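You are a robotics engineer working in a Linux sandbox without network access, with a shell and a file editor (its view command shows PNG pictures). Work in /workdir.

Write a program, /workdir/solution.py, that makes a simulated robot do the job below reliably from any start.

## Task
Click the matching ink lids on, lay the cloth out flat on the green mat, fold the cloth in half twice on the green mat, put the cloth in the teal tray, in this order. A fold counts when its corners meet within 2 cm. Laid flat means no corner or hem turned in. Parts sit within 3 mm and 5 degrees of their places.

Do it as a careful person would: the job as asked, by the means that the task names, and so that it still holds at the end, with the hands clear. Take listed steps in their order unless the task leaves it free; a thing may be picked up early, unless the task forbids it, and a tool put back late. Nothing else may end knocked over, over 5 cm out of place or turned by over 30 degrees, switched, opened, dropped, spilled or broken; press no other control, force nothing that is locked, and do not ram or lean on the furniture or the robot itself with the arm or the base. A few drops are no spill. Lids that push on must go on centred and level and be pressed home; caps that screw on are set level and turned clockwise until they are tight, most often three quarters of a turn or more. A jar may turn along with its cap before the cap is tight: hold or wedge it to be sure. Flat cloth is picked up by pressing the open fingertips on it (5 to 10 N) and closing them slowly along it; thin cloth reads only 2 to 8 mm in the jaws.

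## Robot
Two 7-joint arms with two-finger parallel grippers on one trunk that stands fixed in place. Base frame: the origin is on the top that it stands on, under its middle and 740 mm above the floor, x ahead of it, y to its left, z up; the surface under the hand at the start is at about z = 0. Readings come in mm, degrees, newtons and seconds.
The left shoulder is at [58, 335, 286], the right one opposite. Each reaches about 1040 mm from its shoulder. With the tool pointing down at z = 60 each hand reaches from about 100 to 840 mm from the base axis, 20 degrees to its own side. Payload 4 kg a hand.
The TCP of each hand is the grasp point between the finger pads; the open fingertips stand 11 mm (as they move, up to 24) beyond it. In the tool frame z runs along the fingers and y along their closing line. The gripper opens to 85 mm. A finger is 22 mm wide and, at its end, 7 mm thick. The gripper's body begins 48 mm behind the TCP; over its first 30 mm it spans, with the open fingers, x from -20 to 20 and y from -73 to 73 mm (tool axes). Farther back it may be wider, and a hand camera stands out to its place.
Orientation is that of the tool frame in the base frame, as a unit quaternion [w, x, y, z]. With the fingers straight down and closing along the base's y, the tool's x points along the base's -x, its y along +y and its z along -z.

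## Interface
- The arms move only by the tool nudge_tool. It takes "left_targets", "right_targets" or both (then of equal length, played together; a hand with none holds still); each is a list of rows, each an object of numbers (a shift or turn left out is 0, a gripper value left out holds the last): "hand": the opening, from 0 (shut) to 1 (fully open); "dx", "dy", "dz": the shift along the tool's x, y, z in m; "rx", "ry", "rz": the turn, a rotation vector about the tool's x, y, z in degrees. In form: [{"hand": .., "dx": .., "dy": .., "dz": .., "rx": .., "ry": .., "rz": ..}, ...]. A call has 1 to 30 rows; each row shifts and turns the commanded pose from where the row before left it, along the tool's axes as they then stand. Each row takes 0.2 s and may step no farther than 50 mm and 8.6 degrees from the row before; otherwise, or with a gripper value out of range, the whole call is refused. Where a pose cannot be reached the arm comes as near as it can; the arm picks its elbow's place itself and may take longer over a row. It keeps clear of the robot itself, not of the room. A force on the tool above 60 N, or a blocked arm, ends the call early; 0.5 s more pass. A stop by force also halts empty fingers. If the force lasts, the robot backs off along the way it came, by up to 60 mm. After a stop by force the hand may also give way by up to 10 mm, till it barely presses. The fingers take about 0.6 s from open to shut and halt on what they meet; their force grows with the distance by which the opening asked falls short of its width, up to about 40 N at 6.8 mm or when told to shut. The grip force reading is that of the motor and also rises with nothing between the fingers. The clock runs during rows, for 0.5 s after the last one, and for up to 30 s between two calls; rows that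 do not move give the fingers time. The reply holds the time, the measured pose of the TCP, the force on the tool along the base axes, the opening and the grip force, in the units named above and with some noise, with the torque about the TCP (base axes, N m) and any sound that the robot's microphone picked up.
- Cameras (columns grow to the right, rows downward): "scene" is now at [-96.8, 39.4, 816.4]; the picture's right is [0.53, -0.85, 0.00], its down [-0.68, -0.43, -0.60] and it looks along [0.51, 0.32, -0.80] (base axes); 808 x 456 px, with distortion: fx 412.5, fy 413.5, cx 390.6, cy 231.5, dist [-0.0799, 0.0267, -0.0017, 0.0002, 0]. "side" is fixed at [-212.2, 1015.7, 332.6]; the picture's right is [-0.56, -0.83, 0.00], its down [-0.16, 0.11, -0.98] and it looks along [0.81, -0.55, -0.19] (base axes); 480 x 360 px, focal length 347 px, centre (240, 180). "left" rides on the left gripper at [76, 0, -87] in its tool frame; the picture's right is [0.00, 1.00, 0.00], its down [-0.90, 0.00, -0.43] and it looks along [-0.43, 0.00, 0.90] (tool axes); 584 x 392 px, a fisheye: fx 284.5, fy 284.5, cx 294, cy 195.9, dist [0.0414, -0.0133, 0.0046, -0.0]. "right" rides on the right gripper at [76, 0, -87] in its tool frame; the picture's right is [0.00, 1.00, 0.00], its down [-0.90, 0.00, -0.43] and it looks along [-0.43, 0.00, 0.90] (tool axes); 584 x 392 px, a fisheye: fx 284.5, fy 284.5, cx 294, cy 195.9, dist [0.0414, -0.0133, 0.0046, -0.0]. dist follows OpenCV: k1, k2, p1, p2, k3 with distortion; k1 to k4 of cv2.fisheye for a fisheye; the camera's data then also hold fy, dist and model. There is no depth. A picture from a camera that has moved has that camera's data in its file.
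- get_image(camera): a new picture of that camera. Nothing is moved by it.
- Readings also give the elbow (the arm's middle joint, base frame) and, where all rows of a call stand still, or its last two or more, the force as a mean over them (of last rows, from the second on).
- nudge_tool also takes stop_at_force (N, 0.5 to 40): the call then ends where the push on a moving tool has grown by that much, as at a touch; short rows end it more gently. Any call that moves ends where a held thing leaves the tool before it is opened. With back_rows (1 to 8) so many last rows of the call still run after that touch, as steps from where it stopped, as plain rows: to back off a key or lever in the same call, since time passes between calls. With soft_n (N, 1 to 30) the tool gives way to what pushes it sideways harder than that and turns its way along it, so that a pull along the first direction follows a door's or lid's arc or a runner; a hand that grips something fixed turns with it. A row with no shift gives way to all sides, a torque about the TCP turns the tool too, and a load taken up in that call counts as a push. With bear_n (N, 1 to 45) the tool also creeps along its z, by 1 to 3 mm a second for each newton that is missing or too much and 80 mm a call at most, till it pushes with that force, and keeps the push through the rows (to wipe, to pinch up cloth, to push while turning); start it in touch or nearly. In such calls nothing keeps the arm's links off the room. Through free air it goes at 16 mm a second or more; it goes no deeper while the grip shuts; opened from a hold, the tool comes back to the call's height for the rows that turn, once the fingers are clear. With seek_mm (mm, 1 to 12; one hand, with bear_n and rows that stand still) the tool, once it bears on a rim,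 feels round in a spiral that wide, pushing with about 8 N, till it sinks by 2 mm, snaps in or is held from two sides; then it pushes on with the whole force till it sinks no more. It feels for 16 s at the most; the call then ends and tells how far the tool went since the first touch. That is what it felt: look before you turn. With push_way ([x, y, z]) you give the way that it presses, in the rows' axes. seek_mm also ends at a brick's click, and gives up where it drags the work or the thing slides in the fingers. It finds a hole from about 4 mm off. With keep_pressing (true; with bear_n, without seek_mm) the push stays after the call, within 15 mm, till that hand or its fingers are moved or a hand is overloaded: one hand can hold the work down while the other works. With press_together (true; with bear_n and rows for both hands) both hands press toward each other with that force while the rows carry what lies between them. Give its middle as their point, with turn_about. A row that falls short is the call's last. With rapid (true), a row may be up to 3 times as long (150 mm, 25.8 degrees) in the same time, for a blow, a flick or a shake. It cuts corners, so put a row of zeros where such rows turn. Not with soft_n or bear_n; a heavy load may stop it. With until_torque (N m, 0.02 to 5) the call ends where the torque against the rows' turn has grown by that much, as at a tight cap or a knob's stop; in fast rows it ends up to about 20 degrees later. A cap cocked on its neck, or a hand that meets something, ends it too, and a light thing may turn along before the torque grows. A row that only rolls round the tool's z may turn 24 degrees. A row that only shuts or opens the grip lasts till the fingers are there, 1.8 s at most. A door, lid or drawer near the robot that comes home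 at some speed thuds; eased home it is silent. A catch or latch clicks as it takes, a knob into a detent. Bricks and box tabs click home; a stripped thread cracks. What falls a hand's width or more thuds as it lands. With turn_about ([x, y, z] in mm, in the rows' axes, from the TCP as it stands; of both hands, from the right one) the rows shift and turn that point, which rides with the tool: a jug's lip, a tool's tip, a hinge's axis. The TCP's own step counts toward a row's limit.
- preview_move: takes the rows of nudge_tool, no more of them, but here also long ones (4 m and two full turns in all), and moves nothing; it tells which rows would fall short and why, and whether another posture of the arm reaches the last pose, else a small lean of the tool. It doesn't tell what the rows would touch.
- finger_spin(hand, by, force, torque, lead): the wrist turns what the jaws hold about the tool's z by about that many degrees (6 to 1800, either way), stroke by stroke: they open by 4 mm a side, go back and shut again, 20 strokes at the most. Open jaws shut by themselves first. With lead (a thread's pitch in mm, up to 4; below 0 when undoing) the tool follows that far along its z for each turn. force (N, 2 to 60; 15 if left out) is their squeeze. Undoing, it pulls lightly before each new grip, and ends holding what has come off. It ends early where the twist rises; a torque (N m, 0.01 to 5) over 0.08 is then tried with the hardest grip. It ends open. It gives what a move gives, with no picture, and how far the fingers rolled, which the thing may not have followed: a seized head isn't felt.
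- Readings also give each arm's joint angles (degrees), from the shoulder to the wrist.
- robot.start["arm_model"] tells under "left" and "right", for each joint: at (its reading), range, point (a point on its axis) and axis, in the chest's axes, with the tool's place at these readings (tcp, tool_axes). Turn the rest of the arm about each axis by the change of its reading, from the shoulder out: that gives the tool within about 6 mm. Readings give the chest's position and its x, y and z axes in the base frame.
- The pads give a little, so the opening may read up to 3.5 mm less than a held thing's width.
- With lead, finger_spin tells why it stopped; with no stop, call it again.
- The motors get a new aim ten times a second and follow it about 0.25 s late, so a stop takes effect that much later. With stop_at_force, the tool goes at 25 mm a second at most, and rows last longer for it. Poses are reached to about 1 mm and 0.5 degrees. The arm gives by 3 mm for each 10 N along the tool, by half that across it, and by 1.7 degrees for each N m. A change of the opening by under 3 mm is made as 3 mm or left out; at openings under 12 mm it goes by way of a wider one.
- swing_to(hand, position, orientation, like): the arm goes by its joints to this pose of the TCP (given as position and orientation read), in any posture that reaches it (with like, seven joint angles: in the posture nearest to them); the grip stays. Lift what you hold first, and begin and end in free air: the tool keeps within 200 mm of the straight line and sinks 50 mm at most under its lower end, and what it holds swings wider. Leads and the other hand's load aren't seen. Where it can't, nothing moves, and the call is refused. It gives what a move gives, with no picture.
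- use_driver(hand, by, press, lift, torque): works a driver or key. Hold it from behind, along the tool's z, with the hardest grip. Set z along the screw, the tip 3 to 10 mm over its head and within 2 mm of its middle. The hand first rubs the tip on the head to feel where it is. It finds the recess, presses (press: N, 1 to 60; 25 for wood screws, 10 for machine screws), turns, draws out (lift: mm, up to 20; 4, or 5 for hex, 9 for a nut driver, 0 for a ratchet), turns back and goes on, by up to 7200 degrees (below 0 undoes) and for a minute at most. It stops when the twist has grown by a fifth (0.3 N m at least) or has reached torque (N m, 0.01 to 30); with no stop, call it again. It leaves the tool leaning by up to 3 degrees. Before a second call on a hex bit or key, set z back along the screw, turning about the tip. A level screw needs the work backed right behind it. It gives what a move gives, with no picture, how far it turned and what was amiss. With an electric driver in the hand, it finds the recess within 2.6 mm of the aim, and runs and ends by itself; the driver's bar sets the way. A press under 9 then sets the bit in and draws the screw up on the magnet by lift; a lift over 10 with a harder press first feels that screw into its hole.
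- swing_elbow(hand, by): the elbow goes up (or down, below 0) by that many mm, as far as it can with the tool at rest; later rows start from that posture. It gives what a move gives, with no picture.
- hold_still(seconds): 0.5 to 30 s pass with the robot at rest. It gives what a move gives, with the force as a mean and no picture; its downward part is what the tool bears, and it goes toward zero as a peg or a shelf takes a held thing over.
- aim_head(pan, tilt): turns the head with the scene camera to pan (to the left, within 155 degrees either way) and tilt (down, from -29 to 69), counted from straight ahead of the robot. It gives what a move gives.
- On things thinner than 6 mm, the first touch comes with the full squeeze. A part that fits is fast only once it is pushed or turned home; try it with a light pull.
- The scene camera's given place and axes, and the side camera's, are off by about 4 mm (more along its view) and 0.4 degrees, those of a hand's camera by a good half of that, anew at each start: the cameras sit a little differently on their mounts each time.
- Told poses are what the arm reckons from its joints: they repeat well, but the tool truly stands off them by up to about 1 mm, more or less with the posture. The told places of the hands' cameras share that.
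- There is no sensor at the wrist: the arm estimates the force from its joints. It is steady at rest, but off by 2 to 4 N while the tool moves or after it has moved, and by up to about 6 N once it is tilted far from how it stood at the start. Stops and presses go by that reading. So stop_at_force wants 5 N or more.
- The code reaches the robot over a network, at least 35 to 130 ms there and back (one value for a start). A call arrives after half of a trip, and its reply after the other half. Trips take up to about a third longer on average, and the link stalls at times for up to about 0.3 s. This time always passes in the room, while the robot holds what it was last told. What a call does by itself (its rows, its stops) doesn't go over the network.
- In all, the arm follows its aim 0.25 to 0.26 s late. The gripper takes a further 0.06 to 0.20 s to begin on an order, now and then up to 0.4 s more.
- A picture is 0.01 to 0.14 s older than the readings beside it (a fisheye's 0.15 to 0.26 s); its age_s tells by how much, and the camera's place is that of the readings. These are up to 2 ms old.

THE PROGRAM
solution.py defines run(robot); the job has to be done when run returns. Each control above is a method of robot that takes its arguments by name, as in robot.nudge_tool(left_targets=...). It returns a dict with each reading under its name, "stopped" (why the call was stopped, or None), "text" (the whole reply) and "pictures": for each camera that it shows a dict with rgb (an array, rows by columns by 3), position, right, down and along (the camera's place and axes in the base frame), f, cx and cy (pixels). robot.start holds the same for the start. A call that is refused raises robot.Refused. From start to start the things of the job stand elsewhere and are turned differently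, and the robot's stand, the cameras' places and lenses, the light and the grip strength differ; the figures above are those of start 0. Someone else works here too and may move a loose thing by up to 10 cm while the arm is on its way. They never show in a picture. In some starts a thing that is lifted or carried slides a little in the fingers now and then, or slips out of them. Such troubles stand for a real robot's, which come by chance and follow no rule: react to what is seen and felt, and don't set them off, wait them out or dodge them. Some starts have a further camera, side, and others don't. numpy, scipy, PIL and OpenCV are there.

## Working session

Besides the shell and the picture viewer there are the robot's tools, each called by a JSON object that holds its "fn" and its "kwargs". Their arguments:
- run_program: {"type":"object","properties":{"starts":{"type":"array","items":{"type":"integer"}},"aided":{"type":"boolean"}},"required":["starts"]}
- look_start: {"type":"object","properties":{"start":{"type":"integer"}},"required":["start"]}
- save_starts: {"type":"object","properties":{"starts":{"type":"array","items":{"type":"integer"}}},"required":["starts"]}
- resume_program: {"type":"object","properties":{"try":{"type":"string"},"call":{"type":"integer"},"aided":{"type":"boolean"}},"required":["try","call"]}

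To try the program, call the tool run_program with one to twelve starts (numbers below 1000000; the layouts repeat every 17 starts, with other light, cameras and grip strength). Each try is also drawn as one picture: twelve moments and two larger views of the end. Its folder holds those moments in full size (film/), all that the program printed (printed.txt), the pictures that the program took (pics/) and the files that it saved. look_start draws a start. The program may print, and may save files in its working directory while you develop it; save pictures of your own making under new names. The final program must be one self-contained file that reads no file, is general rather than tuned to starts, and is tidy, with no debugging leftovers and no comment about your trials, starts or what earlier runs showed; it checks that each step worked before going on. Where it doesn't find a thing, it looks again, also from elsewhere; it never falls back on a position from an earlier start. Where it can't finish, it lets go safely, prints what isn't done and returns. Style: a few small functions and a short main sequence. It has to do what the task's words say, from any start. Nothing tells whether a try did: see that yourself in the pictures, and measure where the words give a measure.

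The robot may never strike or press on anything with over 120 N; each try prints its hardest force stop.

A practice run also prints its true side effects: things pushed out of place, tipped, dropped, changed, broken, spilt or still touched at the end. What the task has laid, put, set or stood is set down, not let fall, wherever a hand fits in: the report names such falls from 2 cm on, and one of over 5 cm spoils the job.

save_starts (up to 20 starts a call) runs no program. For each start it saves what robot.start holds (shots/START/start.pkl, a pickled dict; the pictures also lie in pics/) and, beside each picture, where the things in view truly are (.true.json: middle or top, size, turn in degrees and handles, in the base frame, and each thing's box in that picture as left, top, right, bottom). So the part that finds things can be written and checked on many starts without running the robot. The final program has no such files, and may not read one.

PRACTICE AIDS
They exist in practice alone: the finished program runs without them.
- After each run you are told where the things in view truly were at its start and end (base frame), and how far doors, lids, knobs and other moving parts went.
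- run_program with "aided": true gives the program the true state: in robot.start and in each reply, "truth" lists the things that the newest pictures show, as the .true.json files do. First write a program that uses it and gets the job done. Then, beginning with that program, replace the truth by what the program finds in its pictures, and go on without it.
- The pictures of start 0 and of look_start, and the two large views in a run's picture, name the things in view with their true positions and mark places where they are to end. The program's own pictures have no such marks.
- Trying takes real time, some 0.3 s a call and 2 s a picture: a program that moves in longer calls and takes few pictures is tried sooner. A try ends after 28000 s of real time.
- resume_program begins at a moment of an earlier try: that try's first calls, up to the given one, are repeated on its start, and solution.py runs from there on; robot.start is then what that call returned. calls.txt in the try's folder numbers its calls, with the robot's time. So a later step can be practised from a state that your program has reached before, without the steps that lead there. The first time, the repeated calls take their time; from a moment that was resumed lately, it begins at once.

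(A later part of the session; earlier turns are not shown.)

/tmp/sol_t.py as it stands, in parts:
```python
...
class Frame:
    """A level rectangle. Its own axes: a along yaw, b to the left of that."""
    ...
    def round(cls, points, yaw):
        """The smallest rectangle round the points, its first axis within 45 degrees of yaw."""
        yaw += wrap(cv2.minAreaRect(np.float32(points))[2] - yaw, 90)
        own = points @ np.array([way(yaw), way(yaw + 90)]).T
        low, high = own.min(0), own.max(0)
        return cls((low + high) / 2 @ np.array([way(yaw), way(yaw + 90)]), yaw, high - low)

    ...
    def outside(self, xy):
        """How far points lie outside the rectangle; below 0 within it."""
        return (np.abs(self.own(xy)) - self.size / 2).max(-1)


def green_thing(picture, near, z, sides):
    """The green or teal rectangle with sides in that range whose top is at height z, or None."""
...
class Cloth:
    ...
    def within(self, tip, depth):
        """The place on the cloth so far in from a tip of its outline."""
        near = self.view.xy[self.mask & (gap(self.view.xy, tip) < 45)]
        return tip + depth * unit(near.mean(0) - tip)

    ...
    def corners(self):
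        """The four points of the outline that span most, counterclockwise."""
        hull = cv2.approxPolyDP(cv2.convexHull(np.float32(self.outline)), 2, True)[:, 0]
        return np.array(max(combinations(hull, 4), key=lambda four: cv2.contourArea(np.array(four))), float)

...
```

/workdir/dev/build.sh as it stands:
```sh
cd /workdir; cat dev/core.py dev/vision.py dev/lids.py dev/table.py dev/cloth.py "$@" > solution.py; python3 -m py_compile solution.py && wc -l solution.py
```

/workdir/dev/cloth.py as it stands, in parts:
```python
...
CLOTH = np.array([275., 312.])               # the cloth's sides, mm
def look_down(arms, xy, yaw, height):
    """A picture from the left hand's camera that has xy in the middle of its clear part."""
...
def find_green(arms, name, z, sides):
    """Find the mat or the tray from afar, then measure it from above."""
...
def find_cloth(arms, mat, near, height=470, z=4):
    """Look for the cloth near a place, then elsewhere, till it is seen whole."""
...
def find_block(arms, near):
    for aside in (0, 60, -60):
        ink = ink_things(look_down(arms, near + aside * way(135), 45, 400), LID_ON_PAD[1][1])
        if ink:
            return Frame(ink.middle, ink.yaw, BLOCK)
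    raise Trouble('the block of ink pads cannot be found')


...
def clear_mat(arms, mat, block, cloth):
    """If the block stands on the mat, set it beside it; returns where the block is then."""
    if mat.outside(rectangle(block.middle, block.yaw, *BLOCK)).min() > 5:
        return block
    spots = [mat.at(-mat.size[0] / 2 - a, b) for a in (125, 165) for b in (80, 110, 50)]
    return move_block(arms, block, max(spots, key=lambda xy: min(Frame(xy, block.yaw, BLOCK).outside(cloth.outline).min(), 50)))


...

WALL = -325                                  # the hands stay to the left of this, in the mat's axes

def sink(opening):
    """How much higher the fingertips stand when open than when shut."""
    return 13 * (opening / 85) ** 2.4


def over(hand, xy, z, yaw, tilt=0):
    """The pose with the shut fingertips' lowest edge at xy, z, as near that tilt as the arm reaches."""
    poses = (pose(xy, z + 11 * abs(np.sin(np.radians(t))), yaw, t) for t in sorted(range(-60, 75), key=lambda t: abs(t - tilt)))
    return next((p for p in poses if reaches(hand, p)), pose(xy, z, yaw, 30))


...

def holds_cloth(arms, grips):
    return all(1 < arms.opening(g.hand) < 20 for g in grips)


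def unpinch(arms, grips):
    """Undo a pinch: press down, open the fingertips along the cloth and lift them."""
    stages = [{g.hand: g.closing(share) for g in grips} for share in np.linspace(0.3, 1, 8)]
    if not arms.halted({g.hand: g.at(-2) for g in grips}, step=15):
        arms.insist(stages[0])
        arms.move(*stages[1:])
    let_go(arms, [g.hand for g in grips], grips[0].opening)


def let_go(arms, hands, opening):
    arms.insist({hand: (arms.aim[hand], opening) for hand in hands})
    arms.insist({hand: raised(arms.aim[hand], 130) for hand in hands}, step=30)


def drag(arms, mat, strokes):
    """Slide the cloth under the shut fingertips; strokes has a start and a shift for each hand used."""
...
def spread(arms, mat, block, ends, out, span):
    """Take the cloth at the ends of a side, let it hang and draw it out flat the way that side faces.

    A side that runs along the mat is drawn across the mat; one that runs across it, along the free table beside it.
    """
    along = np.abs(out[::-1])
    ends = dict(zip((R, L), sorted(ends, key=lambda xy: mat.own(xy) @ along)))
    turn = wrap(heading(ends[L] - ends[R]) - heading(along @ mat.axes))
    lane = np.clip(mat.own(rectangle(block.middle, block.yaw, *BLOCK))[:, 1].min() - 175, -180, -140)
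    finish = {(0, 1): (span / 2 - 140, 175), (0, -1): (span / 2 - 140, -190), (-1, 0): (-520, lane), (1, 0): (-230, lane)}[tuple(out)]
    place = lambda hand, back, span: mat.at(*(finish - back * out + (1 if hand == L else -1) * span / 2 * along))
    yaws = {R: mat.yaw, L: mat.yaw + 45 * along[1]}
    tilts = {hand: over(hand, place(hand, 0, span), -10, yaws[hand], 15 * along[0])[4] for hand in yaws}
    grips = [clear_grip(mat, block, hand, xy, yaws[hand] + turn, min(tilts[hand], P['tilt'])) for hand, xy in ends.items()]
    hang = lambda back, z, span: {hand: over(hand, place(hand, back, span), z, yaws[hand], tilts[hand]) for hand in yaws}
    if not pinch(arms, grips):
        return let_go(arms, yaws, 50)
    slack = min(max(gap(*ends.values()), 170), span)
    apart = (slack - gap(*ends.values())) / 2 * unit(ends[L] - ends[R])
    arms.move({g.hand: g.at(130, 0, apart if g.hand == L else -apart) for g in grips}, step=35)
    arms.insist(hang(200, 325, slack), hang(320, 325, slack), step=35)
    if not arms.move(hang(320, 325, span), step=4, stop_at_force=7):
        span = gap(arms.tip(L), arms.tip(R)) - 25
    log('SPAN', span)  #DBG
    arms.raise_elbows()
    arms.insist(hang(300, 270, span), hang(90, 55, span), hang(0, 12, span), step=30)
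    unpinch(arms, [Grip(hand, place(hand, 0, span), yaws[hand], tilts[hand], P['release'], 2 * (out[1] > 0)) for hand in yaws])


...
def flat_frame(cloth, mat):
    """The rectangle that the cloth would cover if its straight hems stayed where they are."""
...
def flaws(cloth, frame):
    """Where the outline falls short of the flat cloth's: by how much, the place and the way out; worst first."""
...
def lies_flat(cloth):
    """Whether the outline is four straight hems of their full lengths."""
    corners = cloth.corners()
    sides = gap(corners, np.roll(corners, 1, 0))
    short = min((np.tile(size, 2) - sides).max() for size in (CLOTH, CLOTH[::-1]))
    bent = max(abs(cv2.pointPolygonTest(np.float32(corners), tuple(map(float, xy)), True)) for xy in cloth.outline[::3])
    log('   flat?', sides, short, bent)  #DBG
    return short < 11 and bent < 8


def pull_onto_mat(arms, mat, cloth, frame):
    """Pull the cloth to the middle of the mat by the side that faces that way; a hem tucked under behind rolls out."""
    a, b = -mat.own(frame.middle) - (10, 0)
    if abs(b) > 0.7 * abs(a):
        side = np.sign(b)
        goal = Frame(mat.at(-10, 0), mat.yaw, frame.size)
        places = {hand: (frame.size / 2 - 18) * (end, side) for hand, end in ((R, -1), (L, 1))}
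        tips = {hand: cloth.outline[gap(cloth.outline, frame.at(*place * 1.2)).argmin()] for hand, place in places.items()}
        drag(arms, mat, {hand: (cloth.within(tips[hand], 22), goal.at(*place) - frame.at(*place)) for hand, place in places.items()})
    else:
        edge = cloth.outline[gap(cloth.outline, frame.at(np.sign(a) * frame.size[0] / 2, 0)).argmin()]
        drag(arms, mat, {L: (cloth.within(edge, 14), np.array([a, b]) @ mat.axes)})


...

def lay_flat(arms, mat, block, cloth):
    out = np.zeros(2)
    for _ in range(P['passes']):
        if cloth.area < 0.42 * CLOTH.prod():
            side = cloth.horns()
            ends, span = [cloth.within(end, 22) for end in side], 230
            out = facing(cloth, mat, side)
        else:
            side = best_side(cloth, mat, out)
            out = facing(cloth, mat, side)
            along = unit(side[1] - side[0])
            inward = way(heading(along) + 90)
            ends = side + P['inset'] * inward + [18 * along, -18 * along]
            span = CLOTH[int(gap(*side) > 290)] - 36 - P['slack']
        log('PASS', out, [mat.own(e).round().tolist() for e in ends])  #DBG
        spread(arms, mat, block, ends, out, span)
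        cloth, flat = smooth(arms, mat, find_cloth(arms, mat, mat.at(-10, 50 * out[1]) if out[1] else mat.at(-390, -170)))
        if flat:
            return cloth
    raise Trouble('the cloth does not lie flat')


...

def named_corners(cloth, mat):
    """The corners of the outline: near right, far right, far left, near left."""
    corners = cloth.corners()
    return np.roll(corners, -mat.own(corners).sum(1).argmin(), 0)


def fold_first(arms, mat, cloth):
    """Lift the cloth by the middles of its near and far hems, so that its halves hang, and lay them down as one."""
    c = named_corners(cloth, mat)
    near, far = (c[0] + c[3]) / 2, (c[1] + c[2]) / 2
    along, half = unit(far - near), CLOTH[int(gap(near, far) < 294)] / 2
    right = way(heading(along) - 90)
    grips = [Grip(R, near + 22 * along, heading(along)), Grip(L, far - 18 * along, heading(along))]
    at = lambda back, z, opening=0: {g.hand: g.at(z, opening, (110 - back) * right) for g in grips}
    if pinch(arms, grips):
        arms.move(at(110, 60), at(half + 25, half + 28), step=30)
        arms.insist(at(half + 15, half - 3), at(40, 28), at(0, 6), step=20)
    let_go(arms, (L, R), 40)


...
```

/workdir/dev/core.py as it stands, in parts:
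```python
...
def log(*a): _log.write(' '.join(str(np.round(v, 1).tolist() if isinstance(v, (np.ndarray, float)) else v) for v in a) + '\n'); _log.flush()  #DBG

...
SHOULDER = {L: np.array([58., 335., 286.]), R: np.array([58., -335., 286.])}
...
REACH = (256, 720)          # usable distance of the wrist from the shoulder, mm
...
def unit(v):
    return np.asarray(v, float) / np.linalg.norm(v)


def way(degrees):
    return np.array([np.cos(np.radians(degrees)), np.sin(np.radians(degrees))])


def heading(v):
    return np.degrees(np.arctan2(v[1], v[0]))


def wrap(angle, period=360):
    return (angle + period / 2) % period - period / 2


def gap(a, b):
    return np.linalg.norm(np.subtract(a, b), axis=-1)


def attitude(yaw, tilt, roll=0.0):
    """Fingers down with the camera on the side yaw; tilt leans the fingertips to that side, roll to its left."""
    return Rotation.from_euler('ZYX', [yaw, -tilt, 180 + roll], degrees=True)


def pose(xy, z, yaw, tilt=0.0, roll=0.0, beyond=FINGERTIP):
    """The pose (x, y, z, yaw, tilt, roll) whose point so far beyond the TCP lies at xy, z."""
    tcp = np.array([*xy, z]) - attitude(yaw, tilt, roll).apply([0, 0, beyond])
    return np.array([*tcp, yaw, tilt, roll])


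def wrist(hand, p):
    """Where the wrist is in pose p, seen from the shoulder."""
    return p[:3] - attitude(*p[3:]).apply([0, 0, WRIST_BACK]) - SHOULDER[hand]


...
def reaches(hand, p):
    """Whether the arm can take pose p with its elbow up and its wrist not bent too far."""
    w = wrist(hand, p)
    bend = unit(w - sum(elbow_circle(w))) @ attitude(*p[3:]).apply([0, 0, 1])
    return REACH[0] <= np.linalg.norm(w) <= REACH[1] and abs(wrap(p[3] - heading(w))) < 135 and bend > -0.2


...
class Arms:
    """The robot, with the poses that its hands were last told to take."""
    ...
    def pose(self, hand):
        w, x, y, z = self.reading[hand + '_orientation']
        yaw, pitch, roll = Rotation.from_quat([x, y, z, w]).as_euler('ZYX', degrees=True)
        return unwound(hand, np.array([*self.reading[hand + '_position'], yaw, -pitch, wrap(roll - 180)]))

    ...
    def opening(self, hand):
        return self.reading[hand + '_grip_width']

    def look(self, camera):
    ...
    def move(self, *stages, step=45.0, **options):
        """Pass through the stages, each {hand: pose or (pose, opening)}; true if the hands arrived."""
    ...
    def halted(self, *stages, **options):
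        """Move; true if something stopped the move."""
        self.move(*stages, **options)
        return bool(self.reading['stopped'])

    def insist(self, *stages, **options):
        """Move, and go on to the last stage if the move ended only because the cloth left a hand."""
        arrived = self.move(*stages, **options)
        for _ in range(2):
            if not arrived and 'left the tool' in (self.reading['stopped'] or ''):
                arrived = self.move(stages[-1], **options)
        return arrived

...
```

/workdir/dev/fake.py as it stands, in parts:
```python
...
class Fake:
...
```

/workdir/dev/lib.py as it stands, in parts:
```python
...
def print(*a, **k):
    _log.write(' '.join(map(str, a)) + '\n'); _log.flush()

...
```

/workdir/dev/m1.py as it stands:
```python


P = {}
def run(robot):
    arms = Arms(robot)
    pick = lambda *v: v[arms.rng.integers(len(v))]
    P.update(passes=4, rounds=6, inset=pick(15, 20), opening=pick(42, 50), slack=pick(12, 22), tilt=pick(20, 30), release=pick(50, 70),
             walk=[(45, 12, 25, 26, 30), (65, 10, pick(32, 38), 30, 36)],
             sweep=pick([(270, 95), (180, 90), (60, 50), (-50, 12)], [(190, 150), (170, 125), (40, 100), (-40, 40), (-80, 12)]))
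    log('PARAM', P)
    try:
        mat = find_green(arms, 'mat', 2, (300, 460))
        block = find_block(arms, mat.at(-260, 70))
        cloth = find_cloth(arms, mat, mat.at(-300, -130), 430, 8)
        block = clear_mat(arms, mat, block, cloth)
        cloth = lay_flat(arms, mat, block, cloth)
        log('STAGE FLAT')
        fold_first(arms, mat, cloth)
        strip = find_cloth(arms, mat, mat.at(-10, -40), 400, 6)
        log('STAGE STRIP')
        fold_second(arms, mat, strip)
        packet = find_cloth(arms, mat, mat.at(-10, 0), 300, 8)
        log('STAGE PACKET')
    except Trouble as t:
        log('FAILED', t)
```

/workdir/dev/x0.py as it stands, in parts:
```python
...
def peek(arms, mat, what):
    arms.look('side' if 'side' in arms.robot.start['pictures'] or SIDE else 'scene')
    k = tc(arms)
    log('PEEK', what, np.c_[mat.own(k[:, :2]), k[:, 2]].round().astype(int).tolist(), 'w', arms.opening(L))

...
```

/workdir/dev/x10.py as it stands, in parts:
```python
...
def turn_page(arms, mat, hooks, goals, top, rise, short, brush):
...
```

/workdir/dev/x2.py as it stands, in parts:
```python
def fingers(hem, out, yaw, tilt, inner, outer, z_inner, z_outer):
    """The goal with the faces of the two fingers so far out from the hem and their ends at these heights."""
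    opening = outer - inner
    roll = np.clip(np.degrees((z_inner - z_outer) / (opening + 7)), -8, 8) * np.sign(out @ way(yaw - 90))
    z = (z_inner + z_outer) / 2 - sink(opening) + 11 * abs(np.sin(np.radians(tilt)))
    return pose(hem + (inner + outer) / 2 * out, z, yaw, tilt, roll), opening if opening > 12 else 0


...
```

```bash
cd /workdir; cp dev/cloth.py dev/cloth_038.py; python3 - <<'E'
s=open('dev/cloth.py').read()
a=s.index('def over('); b=s.index('def holds_cloth')
s=s[:a]+'''def over(hand, xy, z, yaw, tilt=0, roll=0):
    """The pose with the shut fingertips' lowest edge at xy, z, as near that tilt as the arm reaches."""
    poses = (pose(xy, z + 11 * abs(np.sin(np.radians(t))), yaw, t, roll) for t in sorted(range(-60, 75), key=lambda t: abs(t - tilt)))
    return next((p for p in poses if reaches(hand, p)), pose(xy, z, yaw, 30))


def leaning(hand, xy, z, yaw, opening=0):
    """The goal with the fingertips at xy, z, the tool leaning away from the shoulder as far as the reach asks."""
    axis = np.r_[way(heading(xy - SHOULDER[hand][:2]) - 90), 0]
    for lean in range(80):
        turn = Rotation.from_rotvec(axis * lean, degrees=True) * attitude(yaw, 0)
        low = np.abs(turn.as_matrix()[2, :2]) @ (11, opening / 2 + 6)
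        turned, pitch, roll = turn.as_euler('ZYX', degrees=True)
        p = pose(xy, z + low - sink(opening), turned, -pitch, wrap(roll - 180))
        if np.linalg.norm(wrist(hand, p)) <= REACH[1]:
            break
    return p, opening


class Grip:
    """The fingertips of one hand on the cloth: where they meet, with which yaw and tilt, and from which opening."""

    def __init__(self, hand, xy, yaw, tilt=0, opening=50, floor=2):
        self.hand, self.xy, self.yaw, self.opening, self.floor = hand, xy, yaw, opening, floor
        self.tilt = over(hand, xy, floor - 15, yaw, tilt)[4]

    def at(self, z, opening=0, shift=0, roll=0):
        """The goal that has the fingertips so high above the floor, and shifted so far."""
        return over(self.hand, self.xy + shift, self.floor + z - sink(opening), self.yaw, self.tilt, roll), opening

    def closing(self, share, z=-PRESS):
        """The goal with this share of the opening left."""
        return self.at(z, share * self.opening if share > 0.25 else 0)


class Hook(Grip):
    """A grip across a hem: the inner finger stands on the cloth, the outer one pushes the hem up against it."""

    def __init__(self, hand, hem, out, yaw, bite, layers):
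        tilt = over(hand, hem, -15, yaw)[4]
        super().__init__(hand, hem - bite * out, yaw, tilt, bite + 9, 2 + layers * THICKNESS / 2)
        self.out, self.step = out, layers * THICKNESS * np.sign(out @ way(yaw - 90))

    def closing(self, share, z=-PRESS):
        width = share * self.opening
        roll = np.clip(np.degrees(self.step / (width + 7)), -6, 6)
        return self.at(z, width if width > 12 else 0, width / 2 * self.out, roll)


def pinch(arms, grips):
    """Press the open fingertips on the cloth and close them along it; true if all hands hold cloth."""
    at = lambda share, z=-PRESS: {g.hand: g.closing(share, z) for g in grips}
    if arms.halted(at(1, 110), at(1, 50)) or arms.halted(at(1, 14), at(1), step=25):
        return False
    log('NOTE', [arms.reading[g.hand + '_force'] for g in grips])  #DBG
    arms.move(*map(at, np.linspace(0.9, 0, 10)))
    log('GRIP', [(arms.opening(g.hand), g.tilt) for g in grips])  #DBG
    return holds_cloth(arms, grips)


'''+s[b:]
s=s.replace("""WALL = -325  ""","""PRESS = 6                                    # how far the fingertips are aimed into what they press on, mm
THICKNESS = 1.7                              # of one layer, mm
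WALL = -325  """)
s=s.replace("""    if not arms.halted({g.hand: g.at(-2) for g in grips}, step=15):""","""    if not arms.halted({g.hand: g.closing(0) for g in grips}, step=15):""")
s=s.replace("return short < 11 and bent < 8","return short < 14 and bent < 11")
a=s.index('def pull_onto_mat'); b=s.index('def lay_flat')
s=s[:a]+'''def place_for(frame, mat):
    """Where on the mat the flat cloth belongs: at its near right corner, which both hands reach best."""
    return Frame(mat.at(*(frame.size - mat.size) / 2 + (22, 20)), mat.yaw, frame.size)


def in_place(cloth, mat):
    own = mat.own(cloth.corners())
    return mat.outside(cloth.outline).max() < -5 and np.sort(own[:, 0])[1] < -145


def pull_onto_mat(arms, mat, cloth, frame):
    """Pull the cloth to its place by the side that faces that way; a hem tucked under behind rolls out."""
    goal = place_for(frame, mat)
    a, b = mat.own(goal.middle) - mat.own(frame.middle)
    if abs(b) > 0.7 * abs(a) or abs(a) < 15:
        places = {hand: (frame.size / 2 - 18) * (end, np.sign(b)) for hand, end in ((R, -1), (L, 1))}
        tips = {hand: cloth.outline[gap(cloth.outline, frame.at(*place * 1.2)).argmin()] for hand, place in places.items()}
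        drag(arms, mat, {hand: (cloth.within(tips[hand], 22), goal.at(*place) - frame.at(*place)) for hand, place in places.items()})
    else:
        edge = cloth.outline[gap(cloth.outline, frame.at(np.sign(a) * frame.size[0] / 2, 0)).argmin()]
        drag(arms, mat, {L: (cloth.within(edge, 14), np.array([a, b]) @ mat.axes)})


def smooth(arms, mat, cloth):
    """Pull the cloth to its place and stroke out what falls short, for as long as that helps."""
    worst = np.inf
    for _ in range(P['rounds']):
        flat = lies_flat(cloth)
        if cloth.area < 0.62 * CLOTH.prod() or mat.outside(cloth.middle) > 0 or flat and in_place(cloth, mat):
            break
        frame = flat_frame(cloth, mat)
        found = flaws(cloth, frame)
        log('FLAWS', mat.own(frame.middle), frame.yaw - mat.yaw, frame.size, [(round(f[0]), frame.own(frame.middle + f[2]).round().astype(int).tolist()) for f in found])  #DBG
        if flat or gap(frame.middle, place_for(frame, mat).middle) > 40:
            pull_onto_mat(arms, mat, cloth, frame)
        elif found[0][0] > worst - 2:
            break
        else:
            worst = found[0][0]
            for short, edge, outward in found[:2]:
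                if short > max(5, worst / 2):
                    drag(arms, mat, {L: (edge - 14 * outward, (short + 6) * outward)})
        cloth = find_cloth(arms, mat, mat.middle)
    return cloth


'''+s[b:]
s=s.replace("""        cloth, flat = smooth(arms, mat, find_cloth(arms, mat, mat.at(-10, 50 * out[1]) if out[1] else mat.at(-390, -170)))
        if flat:
""","""        cloth = smooth(arms, mat, find_cloth(arms, mat, mat.at(-10, 50 * out[1]) if out[1] else mat.at(-390, -170)))
        if lies_flat(cloth) and in_place(cloth, mat):
""")
s=s.replace("finish = {(0, 1): (span / 2 - 140, 175), (0, -1): (span / 2 - 140, -190),","finish = {(0, 1): (span / 2 - 145, 165), (0, -1): (span / 2 - 145, -190),")
a=s.index('def fold_first')
s=s[:a]+'''def turn_page(arms, hooks, goals, height, reach, brush):
    """Take a hem, turn it over to the goals like a page and brush it flat with the rear fingers."""
    if not pinch(arms, hooks):
        return let_go(arms, [h.hand for h in hooks], 45)
    ends = [goal + reach * h.out for h, goal in zip(hooks, goals)]
    arc = lambda share, z: {h.hand: leaning(h.hand, h.xy + share * (end - h.xy), height + z, h.yaw) for h, end in zip(hooks, ends)}
    on = lambda way, z, opening: {h.hand: leaning(h.hand, end - (way + opening / 2) * h.out, z, h.yaw, opening) for h, end in zip(hooks, ends)}
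    arms.insist(arc(0.02, 25), arc(0.12, 52), arc(0.3, 70), arc(0.45, 66), arc(0.7, 38), arc(0.9, 10), arc(1, 0), step=17)
    peek(arms, 'end')  #DBG
    arms.insist(on(0, height, 20))
    arms.insist(on(0, brush, 55))
    arms.move(on(55, brush, 55), step=8)
    arms.move(on(65, 90, 55))


def fold_first(arms, mat, cloth):
    """Turn the right hem onto the left one with both hands."""
    c = named_corners(cloth, mat)
    along = unit(c[1] + c[2] - c[0] - c[3])
    right, inset = way(heading(along) - 90), P['inset1'] * along
    hooks = [Hook(hand, hem, right, heading(along), P['bite1'], 1) for hand, hem in ((R, c[0] + inset), (L, c[1] - inset))]
    log('CORNERS', mat.own(c))  #DBG
    turn_page(arms, hooks, [c[3] + inset, c[2] - inset], 14, 47, P['brush1'])


def fold_second(arms, mat, strip):
    """Turn the far end of the strip onto the near one."""
    c = named_corners(strip, mat)
    along = unit(c[1] + c[2] - c[0] - c[3])
    aside = P['aside'] * way(heading(along) + 90)
    hook = Hook(L, (c[1] + c[2]) / 2 + aside, along, heading(along) - 90, P['bite2'], 2)
    log('CORNERS', mat.own(c))  #DBG
    turn_page(arms, [hook], [(c[0] + c[3]) / 2 + aside], 15, 43, P['brush2'])


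def move_to_tray(arms, mat, tray, packet):
    """Take the packet by its four corners, let it hang and lay it in the tray along its diagonal."""
    frame = Frame.round(packet.outline, mat.yaw)
    corner, drop = named_corners(packet, mat)[3], np.hypot(*frame.size) - 10
    hook = Hook(L, corner, way(frame.yaw + 135), frame.yaw + 45, P['bite3'], 4)
    out, end = way(tray.yaw + P['lay']), tray.at(*frame.size / 2 * (-1, 1))
    at = lambda back, z, opening=0: {L: leaning(L, end - back * out, z, tray.yaw + 45, opening)}
    log('CORNERS', mat.own(named_corners(packet, mat)))  #DBG
    if not pinch(arms, [hook]):
        return let_go(arms, [L], 60)
    peek(arms, 'hooked')  #DBG
    arms.insist({L: hook.at(50)}, {L: hook.at(drop + 25, 0, -30 * hook.out)}, at(140, drop + 35), step=28)
    peek(arms, 'hang')  #DBG
    arms.insist(at(140, drop - 25), at(95, 0.4 * drop), at(40, 12), step=15)
    arms.insist(at(32, 9, 20))
    arms.insist(at(22, 6, 45))
    arms.move(at(22, 50, 45), at(22, 120, 45), step=15)
'''
s=s.replace("""def named_corners""","""def peek(arms, what):  #DBG
    if P.get('peek'): arms.look('side'); report(arms, 'PEEK ' + what)  #DBG


def report(arms, what):  #DBG
    if 'cloth' not in arms.truth: return log(what)  #DBG
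    k, m = np.array(arms.truth['cloth']['own_corners'], float), Frame(np.array(arms.truth['green mat']['top'][:2]), 45, (380, 360))  #DBG
    d = gap(k[:, None], k[None]); pairs = min(((d[0, 1], d[2, 3]), (d[0, 3], d[1, 2])), key=max)  #DBG
    log(what, np.c_[m.own(k[:, :2]), k[:, 2]].round().astype(int).tolist(), 'pairs', np.array(pairs).round(), 'all', round(d.max()), 'open', arms.truth['cloth']['lies_open'])  #DBG


def named_corners""")
open('dev/cloth.py','w').write(s)
open('dev/m1.py','w').write('''

P = {}
def run(robot):
    arms = Arms(robot)
    pick = lambda *v: v[arms.rng.integers(len(v))]
    P.update(passes=5, rounds=6, inset=18, opening=46, slack=17, tilt=25, release=60, peek=True,
             inset1=pick(22, 36, 48), bite1=pick(28, 32), brush1=pick(11, 13), aside=pick(0, 12, 22), bite2=pick(33, 38), brush2=pick(13, 15), bite3=58, lay=pick(135, 122))
    log('PARAM', P)
    try:
        mat = find_green(arms, 'mat', 2, (300, 460))
        block = find_block(arms, mat.at(-260, 70))
        cloth = find_cloth(arms, mat, mat.at(-300, -130), 430, 8)
        block = clear_mat(arms, mat, block, cloth)
        cloth = lay_flat(arms, mat, block, cloth)
        report(arms, 'STAGE FLAT')
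        fold_first(arms, mat, cloth)
        strip = find_cloth(arms, mat, mat.at(-20, 70), 400, 6)
        report(arms, 'STAGE STRIP')
        arms.look('side')
        fold_second(arms, mat, strip)
        packet = find_cloth(arms, mat, mat.at(-90, 70), 330, 8)
        report(arms, 'STAGE PACKET')
        arms.look('scene')
        tray = green_thing(look_down(arms, mat.at(320, 40), mat.yaw, 400), mat.at(320, 40), 26, (170, 270))
        move_to_tray(arms, mat, tray, packet)
        look_down(arms, tray.middle, mat.yaw, 400)
        report(arms, 'STAGE TRAY')
    except Trouble as t:
        log('FAILED', t)
''')
E
bash dev/build.sh dev/m1.py; cat dev/fake.py; cat dev/story.py; cat dev/grid.py
```

```text
1088 solution.py
# kinematic dry run: python3 dev/fake.py  (pictures come from a saved run; only catches Python errors and reach problems)
import sys,os,glob,pickle,numpy as np
from scipy.spatial.transform import Rotation as Rot
os.makedirs('/tmp/fake',exist_ok=True); os.chdir('/tmp/fake')
exec(open('/workdir/solution.py').read())
class Fake:
    class Refused(Exception): pass
    def __init__(s,start,pics):
        s.start=pickle.load(open(f'/workdir/shots/{start}/start.pkl','rb')); s.r=dict(s.start); s.pics=pics; s.r['stopped']=None; s.r['text']=''; s.worst=0
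    def nudge_tool(s,**k):
        s.r=dict(s.r)
        for h in (L,R):
            rows=k.get(h+'_targets')
            if not rows: continue
            assert len(rows)<=30
            p=np.array(s.r[h+'_position'],float); w,x,y,z=s.r[h+'_orientation']; q=Rot.from_quat([x,y,z,w])
            for r in rows:
                d=np.array([r.get(a,0) for a in('dx','dy','dz')])*1000; rv=np.array([r.get(a,0) for a in('rx','ry','rz')])
                assert np.linalg.norm(d)<=50 and np.linalg.norm(rv)<=8.6,(d,rv)
                p=p+q.apply(d); q=q*Rot.from_rotvec(rv,degrees=True)
                if 'hand' in r: s.r[h+'_grip_width']=max(r['hand']*85,2.2)
            x,y,z,w=q.as_quat(); s.r[h+'_position']=p.round(2).tolist(); s.r[h+'_orientation']=[w,x,y,z]
            wv=p-q.apply([0,0,310])-SHOULDER[h]; s.r[h+'_elbow']=(SHOULDER[h]+sum(elbow_circle(wv))).tolist()
        s.r['time_s']=round(s.r['time_s']+0.2*len(rows or k.get('left_targets'))+0.5,1)
        return s.r
    def get_image(s,camera):
        if camera!='left': return {'pictures':{camera:s.start['pictures'][camera]}}
        f=s.pics.pop(0) if len(s.pics)>1 else s.pics[0]
        return {'pictures':{camera:pickle.load(open(f,'rb'))[0]}}
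d=sys.argv[1]; pics=[f'/workdir/runs/{d}/look{int(n):03d}_left.pkl' for n in sys.argv[2].split(',')]
t=time.process_time(); run(Fake(int(d.split('start')[1])%17,pics)); print(open('log.txt').read()); print('cpu',time.process_time()-t)
# python3 dev/story.py RUN : short account of each start
import sys,glob,re,ast,numpy as np
for d in sorted(glob.glob(f'runs/{sys.argv[1]}_*'),key=lambda d:int(d.split('start')[1])):
    if len(sys.argv)>2 and d.split('start')[1] not in sys.argv[2].split(','): continue
    out=[];last=None;n=0
    for l in open(d+'/log.txt'):
        m=re.match(r'\[(\d+)\]',l)
        if m: n=m.group(1)
        if l.startswith('PARAM'): P=ast.literal_eval(l[6:]); out.append(' '.join(f'{k}={v if not isinstance(v,list) else str(v[-1]).replace(" ","")}' for k,v in P.items() if k not in('passes','rounds'))+'\n   ')
        elif 'picture left' in l and '[[' in l:
            m=re.search(r'(\[\[.*\]\]) (\S+) (\S+)',l); last=np.array(eval(m.group(1)))
        elif l.startswith('   cloth'): out.append(f"{n}:{l.split(']')[1].split()[0]}")
        elif l.startswith('PASS'): out.append('P'+{'[-1.0, 0.0]':'-a','[1.0, 0.0]':'+a','[0.0, 1.0]':'+b','[0.0, -1.0]':'-b'}[re.match(r'PASS (\[.*?\])',l).group(1).replace('-0.0','0.0')])
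        elif l.startswith('GRIP'): out.append('g'+'/'.join(re.findall(r'(?:GRIP |\[\(|, \()([\d.]+)',l)))
        elif 'left the tool' in l: out.append('SLIP')
        elif 'leant' in l or 'blocked' in l or '60 N' in l and 'passed' in l: out.append('KNOCK@'+n)
        elif l.startswith('STAGE') or l.startswith('FAILED'):
            g=lambda i,j: round(float(np.linalg.norm(last[i]-last[j])))
            out.append(l.strip().replace('STAGE ','\n    ')+(' '+str({f'{i}{j}':g(i,j) for i in range(4) for j in range(i) if g(i,j)<120}).replace("'",'') if 'STRIP' in l or 'PACKET' in l or 'TRAY' in l else ''))
    print(d.split('_')[1],' '.join(out))
# one row per start: python3 dev/grid.py 036 [cams] [size] [starts] [skip]
import sys,glob,pickle,os,re,numpy as np,cv2
sys.path.insert(0,'/workdir/dev')
from geo import project
from top import top
run=sys.argv[1]; cams=sys.argv[2].split(','); S=int(sys.argv[3])
dirs=[f'runs/{run}_start{s}' for s in sys.argv[4].split(',')] if len(sys.argv)>4 and sys.argv[4]!='-' else sorted(glob.glob(f'runs/{run}_*'),key=lambda d:int(d.split('start')[1]))
sl=slice(*[int(x) if x else None for x in sys.argv[5].split(':')]) if len(sys.argv)>5 else slice(None)
half=int(sys.argv[6]) if len(sys.argv)>6 else 220
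def crop(f):
    cam,truth,_=pickle.load(open(f,'rb')); c=truth['cloth']
    if f.endswith('left.pkl'): return cv2.resize(top(f,half,2*half/S),(S,S))
    uv=project(cam,np.array(c['own_corners']+[c['centre']],float)); m=uv[-1]
    r=max(np.abs(uv-m).max()*1.25,60); s=S/(2*r)
    im=cv2.warpAffine(cam['rgb'][:,:,::-1],np.array([[s,0,S/2-s*m[0]],[0,s,S/2-s*m[1]]]),(S,S),flags=cv2.INTER_CUBIC)
    for i,q in enumerate(uv[:4]):
        pt=tuple(((q-m)*s+S/2).astype(int).tolist()); cv2.circle(im,pt,2,(0,0,255),-1); cv2.putText(im,str(i),(pt[0]+4,pt[1]),0,0.45,(0,0,255),1)
    lab=f.split('/')[-2][9:]+' '+os.path.basename(f)[4:-4]
    cv2.putText(im,lab,(4,14),0,0.45,(0,0,0),3); cv2.putText(im,lab,(4,14),0,0.45,(0,255,255),1); return im
rows=[[crop(f) for f in [f for f in sorted(glob.glob(d+'/look*')) if f[:-4].split('_')[-1] in cams][sl]] for d in dirs]
rows=[r for r in rows if r]; n=max(map(len,rows)); per=max(1,(1700//S)//n)
rows=[r+[r[0]*0]*(n-len(r)) for r in rows]
while len(rows)%per: rows.append([rows[0][0]*0]*n)
cv2.imwrite('/tmp/a.png',np.vstack([np.hstack(sum(rows[i:i+per],[])) for i in range(0,len(rows),per)]))
```

```bash
cd /workdir; python3 - <<'E'
s=open('dev/story.py').read()
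a=s.index("            g=lambda i,j"); b=s.index("    print(d.split")
s=s[:a]+"""            out.append(l.strip().replace('STAGE ','\\n    ').replace(', ',',').replace('.0',''))
"""+s[b:]
s=s.replace("if k not in('passes','rounds')","if k in P.get('show',P)")
open('dev/story.py','w').write(s)
s=open('dev/m1.py').read()
s=s.replace("    log('PARAM', P)","    P['show'] = ('inset1', 'bite1', 'brush1', 'aside', 'bite2', 'brush2', 'lay')\n    log('PARAM', P)")
open('dev/m1.py','w').write(s)
E
bash dev/build.sh dev/m1.py; cat > /tmp/t.py <<'E'
import sys
sys.argv=['x','050_start5','3']
src=open('/workdir/dev/fake.py').read()
exec(src[:src.index("d=sys.argv[1]")])
P.update(passes=5, rounds=6, inset=18, opening=46, slack=17, tilt=25, release=60, inset1=48,bite1=30,brush1=13,aside=10,bite2=36,brush2=13,bite3=58,lay=135)
r=Fake(5,[f'/workdir/runs/050_start5/look{n:03d}_left.pkl' for n in (3,21,37)])
arms=Arms(r); mat=Frame((677,500),45,(380,360))
c=find_cloth(arms,mat,mat.middle); print(lies_flat(c),in_place(c,mat)); fold_first(arms,mat,c)
c=find_cloth(arms,mat,mat.at(-10,70),400,6); fold_second(arms,mat,c)
c=find_cloth(arms,mat,mat.at(-80,70),350,8); move_to_tray(arms,mat,Frame((885,737),45,(204,224)),c)
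import re
for l in open('log.txt'): print(re.sub(r' F=.*?gf=\S+','',l.rstrip())[:170])
E
python3 /tmp/t.py
```

```text
1089 solution.py
True False
[1] t=4.7 l n=21 p=[631.9, 454.9, 371.1, 45.0, 10.0, 0.0] r n=21 p=[330.0, -200.0, 244.0, 20.0, -0.0, 0.0] ['']
[2] picture left None None None
   cloth [-9.0, -5.1] 101 True [[-140.0, -161.2], [129.4, -161.2], [125.2, 150.6], [-148.5, 148.5]]
   flat? [309.8, 269.4, 311.9, 273.7] 5.6 5.2
CORNERS [[-140.0, -161.2], [129.4, -161.2], [125.2, 150.6], [-148.5, 148.5]]
[3] t=8.6 r n=17 p=[707.9, 316.7, 76.2, 45.2, 41.0, 2.1] l n=17 p=[836.1, 444.4, 77.1, 45.2, 20.0, 2.1] ['']
[4] t=9.7 r n=3 p=[707.9, 316.7, 20.2, 45.2, 41.0, 2.1] l n=3 p=[836.4, 444.7, 21.1, 45.2, 19.0, 2.1] ['']
NOTE [[0.0, 0.0, 0.0], [0.0, 0.0, 0.0]]
[5] t=12.2 r n=10 p=[695.3, 329.3, 22.1, 45.2, 41.0, 6.0] l n=10 p=[823.7, 457.3, 23.0, 45.2, 19.0, 6.0] ['']
GRIP [(2.2, np.float64(41.0)), (2.2, np.float64(18.0))]
[6] t=17.1 r n=22 p=[525.5, 485.7, 39.3, 38.7, 44.9, 15.6] l n=22 p=[658.6, 627.8, 38.0, 45.2, -0.0, 0.0] ['']
[7] t=17.8 r n=1 p=[518.4, 492.4, 40.7, 38.1, 45.7, 16.7] l n=1 p=[651.5, 634.9, 37.6, 45.2, -0.0, 0.0] ['']
[8] t=18.5 r n=1 p=[506.1, 504.4, 39.4, 37.4, 46.3, 18.3] l n=1 p=[639.0, 647.2, 32.4, 45.2, -0.0, 0.0] ['']
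[9] t=20.4 r n=7 p=[467.4, 541.5, 40.1, 33.6, 49.6, 24.9] l n=7 p=[600.0, 685.9, 32.4, 45.2, -0.0, 0.0] ['']
[10] t=21.3 r n=2 p=[460.4, 548.2, 117.2, 32.7, 50.2, 26.3] l n=2 p=[592.9, 693.0, 109.4, 45.2, -0.0, 0.0] ['']
[11] t=25.4 l n=18 p=[575.7, 497.7, 301.1, 45.0, 10.0, 0.0] r n=18 p=[330.0, -200.0, 244.0, 20.0, 0.0, 0.0] ['']
[12] picture left None None None
   cloth [-12.5, 65.1] 51 True [[-148.9, -11.7], [128.9, -5.3], [127.9, 137.9], [-143.6, 142.1]]
CORNERS [[-148.9, -11.7], [128.9, -5.3], [127.9, 137.9], [-143.6, 142.1]]
[13] t=28.7 l n=14 p=[701.9, 639.8, 76.6, -44.8, 12.0, -3.7] ['']
[14] t=29.8 l n=3 p=[703.1, 638.6, 20.1, -44.8, 8.0, -3.7] ['']
NOTE [[0.0, 0.0, 0.0]]
[15] t=32.3 l n=10 p=[689.1, 622.1, 22.3, -44.8, 4.0, -6.0] ['']
GRIP [(2.2, np.float64(4.0))]
[16] t=36.6 l n=19 p=[550.6, 480.2, 39.0, -44.8, -0.0, 0.0] ['']
[17] t=37.3 l n=1 p=[543.6, 473.1, 38.6, -44.8, -0.0, 0.0] ['']
[18] t=38.0 l n=1 p=[531.3, 460.7, 32.4, -44.8, -0.0, 0.0] ['']
[19] t=39.9 l n=7 p=[492.5, 421.7, 32.4, -44.8, -0.0, 0.0] ['']
[20] t=40.8 l n=2 p=[485.5, 414.6, 109.4, -44.8, -0.0, 0.0] ['']
[21] t=43.7 l n=12 p=[526.6, 448.5, 251.1, 45.0, 10.0, 0.0] r n=12 p=[330.0, -200.0, 244.0, 20.0, 0.0, 0.0] ['']
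[22] picture left None None None
   cloth [-76.0, 66.0] 27 True [[-145.8, -12.7], [-7.9, -12.7], [-7.9, 146.4], [-147.9, 137.9]]
CORNERS [[-145.8, -12.7], [-7.9, -12.7], [-7.9, 146.4], [-147.9, 137.9]]
[23] t=45.8 l n=8 p=[497.2, 492.9, 72.0, 90.0, -0.0, -5.3] ['']
[24] t=46.9 l n=3 p=[497.2, 492.9, 16.0, 90.0, -0.0, -5.3] ['']
NOTE [[0.0, 0.0, 0.0]]
[25] t=49.4 l n=10 p=[530.4, 492.9, 23.3, 90.0, 0.0, -6.0] ['']
GRIP [(2.2, np.float64(0.0))]
[26] t=54.9 l n=25 p=[900.0, 736.2, 265.4, 98.4, 19.2, -47.1] ['']
[27] t=59.0 l n=18 p=[807.4, 739.1, 38.2, 92.5, 12.0, -23.2] ['']
[28] t=59.7 l n=1 p=[800.1, 739.4, 38.4, 92.1, 11.2, -21.4] ['']
[29] t=60.4 l n=1 p=[790.4, 739.6, 37.1, 92.0, 10.9, -20.4] ['']
[30] t=62.5 l n=8 p=[789.4, 739.0, 152.0, 92.5, 12.2, -23.1] ['']
```

```bash
cd /workdir; ls; ls dev; wc -l dev/*.py solution.py; cat dev/m1.py; cat dev/build.sh
```

```text
__pycache__
dev
pics
runs
shots
solution.py
start0
build.sh
cloth.py
cloth_037.py
cloth_038.py
colstat.py
core.py
crop.py
e1.py
e2.py
e3.py
e4.py
e5.py
e6.py
e7.py
e8.py
e8b.py
e9.py
fake.py
geo.py
grid.py
hand.py
last.sh
lastlooks.sh
lib.py
lids.py
load.py
m1.py
padgeo.py
seq.py
sheet.py
showmask.py
story.py
table.py
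tcal.py
tlid.py
tmask.py
top.py
trim.py
ttable.py
vision.py
x0.py
x1.py
x10.py
x11.py
x2.py
x3.py
x4.py
x5.py
x6.py
x7.py
x8.py
x9.py
zoom.py
   436 dev/cloth.py
   273 dev/cloth_037.py
   376 dev/cloth_038.py
    28 dev/colstat.py
   205 dev/core.py
    17 dev/crop.py
    19 dev/e1.py
    41 dev/e2.py
    34 dev/e3.py
    43 dev/e4.py
    13 dev/e5.py
    35 dev/e6.py
    37 dev/e7.py
    36 dev/e8.py
    36 dev/e8b.py
    26 dev/e9.py
    31 dev/fake.py
    19 dev/geo.py
    24 dev/grid.py
   141 dev/hand.py
   135 dev/lib.py
   233 dev/lids.py
     4 dev/load.py
    31 dev/m1.py
    22 dev/padgeo.py
    23 dev/seq.py
    19 dev/sheet.py
    22 dev/showmask.py
    19 dev/story.py
    97 dev/table.py
    14 dev/tcal.py
    30 dev/tlid.py
    12 dev/tmask.py
    33 dev/top.py
    11 dev/trim.py
    29 dev/ttable.py
    87 dev/vision.py
    21 dev/x0.py
    39 dev/x1.py
    93 dev/x10.py
   101 dev/x11.py
    49 dev/x2.py
    42 dev/x3.py
    16 dev/x4.py
    54 dev/x5.py
    43 dev/x6.py
    80 dev/x7.py
    80 dev/x8.py
   103 dev/x9.py
    19 dev/zoom.py
  1089 solution.py
  4520 total


P = {}
def run(robot):
    arms = Arms(robot)
    pick = lambda *v: v[arms.rng.integers(len(v))]
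    P.update(passes=5, rounds=6, inset=18, opening=46, slack=17, tilt=25, release=60, peek=True,
             inset1=pick(22, 36, 48), bite1=pick(28, 32), brush1=pick(11, 13), aside=pick(0, 12, 22), bite2=pick(33, 38), brush2=pick(13, 15), bite3=58, lay=pick(135, 122))
    P['show'] = ('inset1', 'bite1', 'brush1', 'aside', 'bite2', 'brush2', 'lay')
    log('PARAM', P)
    try:
        mat = find_green(arms, 'mat', 2, (300, 460))
        block = find_block(arms, mat.at(-260, 70))
        cloth = find_cloth(arms, mat, mat.at(-300, -130), 430, 8)
        block = clear_mat(arms, mat, block, cloth)
        cloth = lay_flat(arms, mat, block, cloth)
        report(arms, 'STAGE FLAT')
        fold_first(arms, mat, cloth)
        strip = find_cloth(arms, mat, mat.at(-20, 70), 400, 6)
        report(arms, 'STAGE STRIP')
        arms.look('side')
        fold_second(arms, mat, strip)
        packet = find_cloth(arms, mat, mat.at(-90, 70), 330, 8)
        report(arms, 'STAGE PACKET')
        arms.look('scene')
        tray = green_thing(look_down(arms, mat.at(320, 40), mat.yaw, 400), mat.at(320, 40), 26, (170, 270))
        move_to_tray(arms, mat, tray, packet)
        look_down(arms, tray.middle, mat.yaw, 400)
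        report(arms, 'STAGE TRAY')
    except Trouble as t:
        log('FAILED', t)
cd /workdir; cat dev/core.py dev/vision.py dev/lids.py dev/table.py dev/cloth.py "$@" > solution.py; python3 -m py_compile solution.py && wc -l solution.py
```

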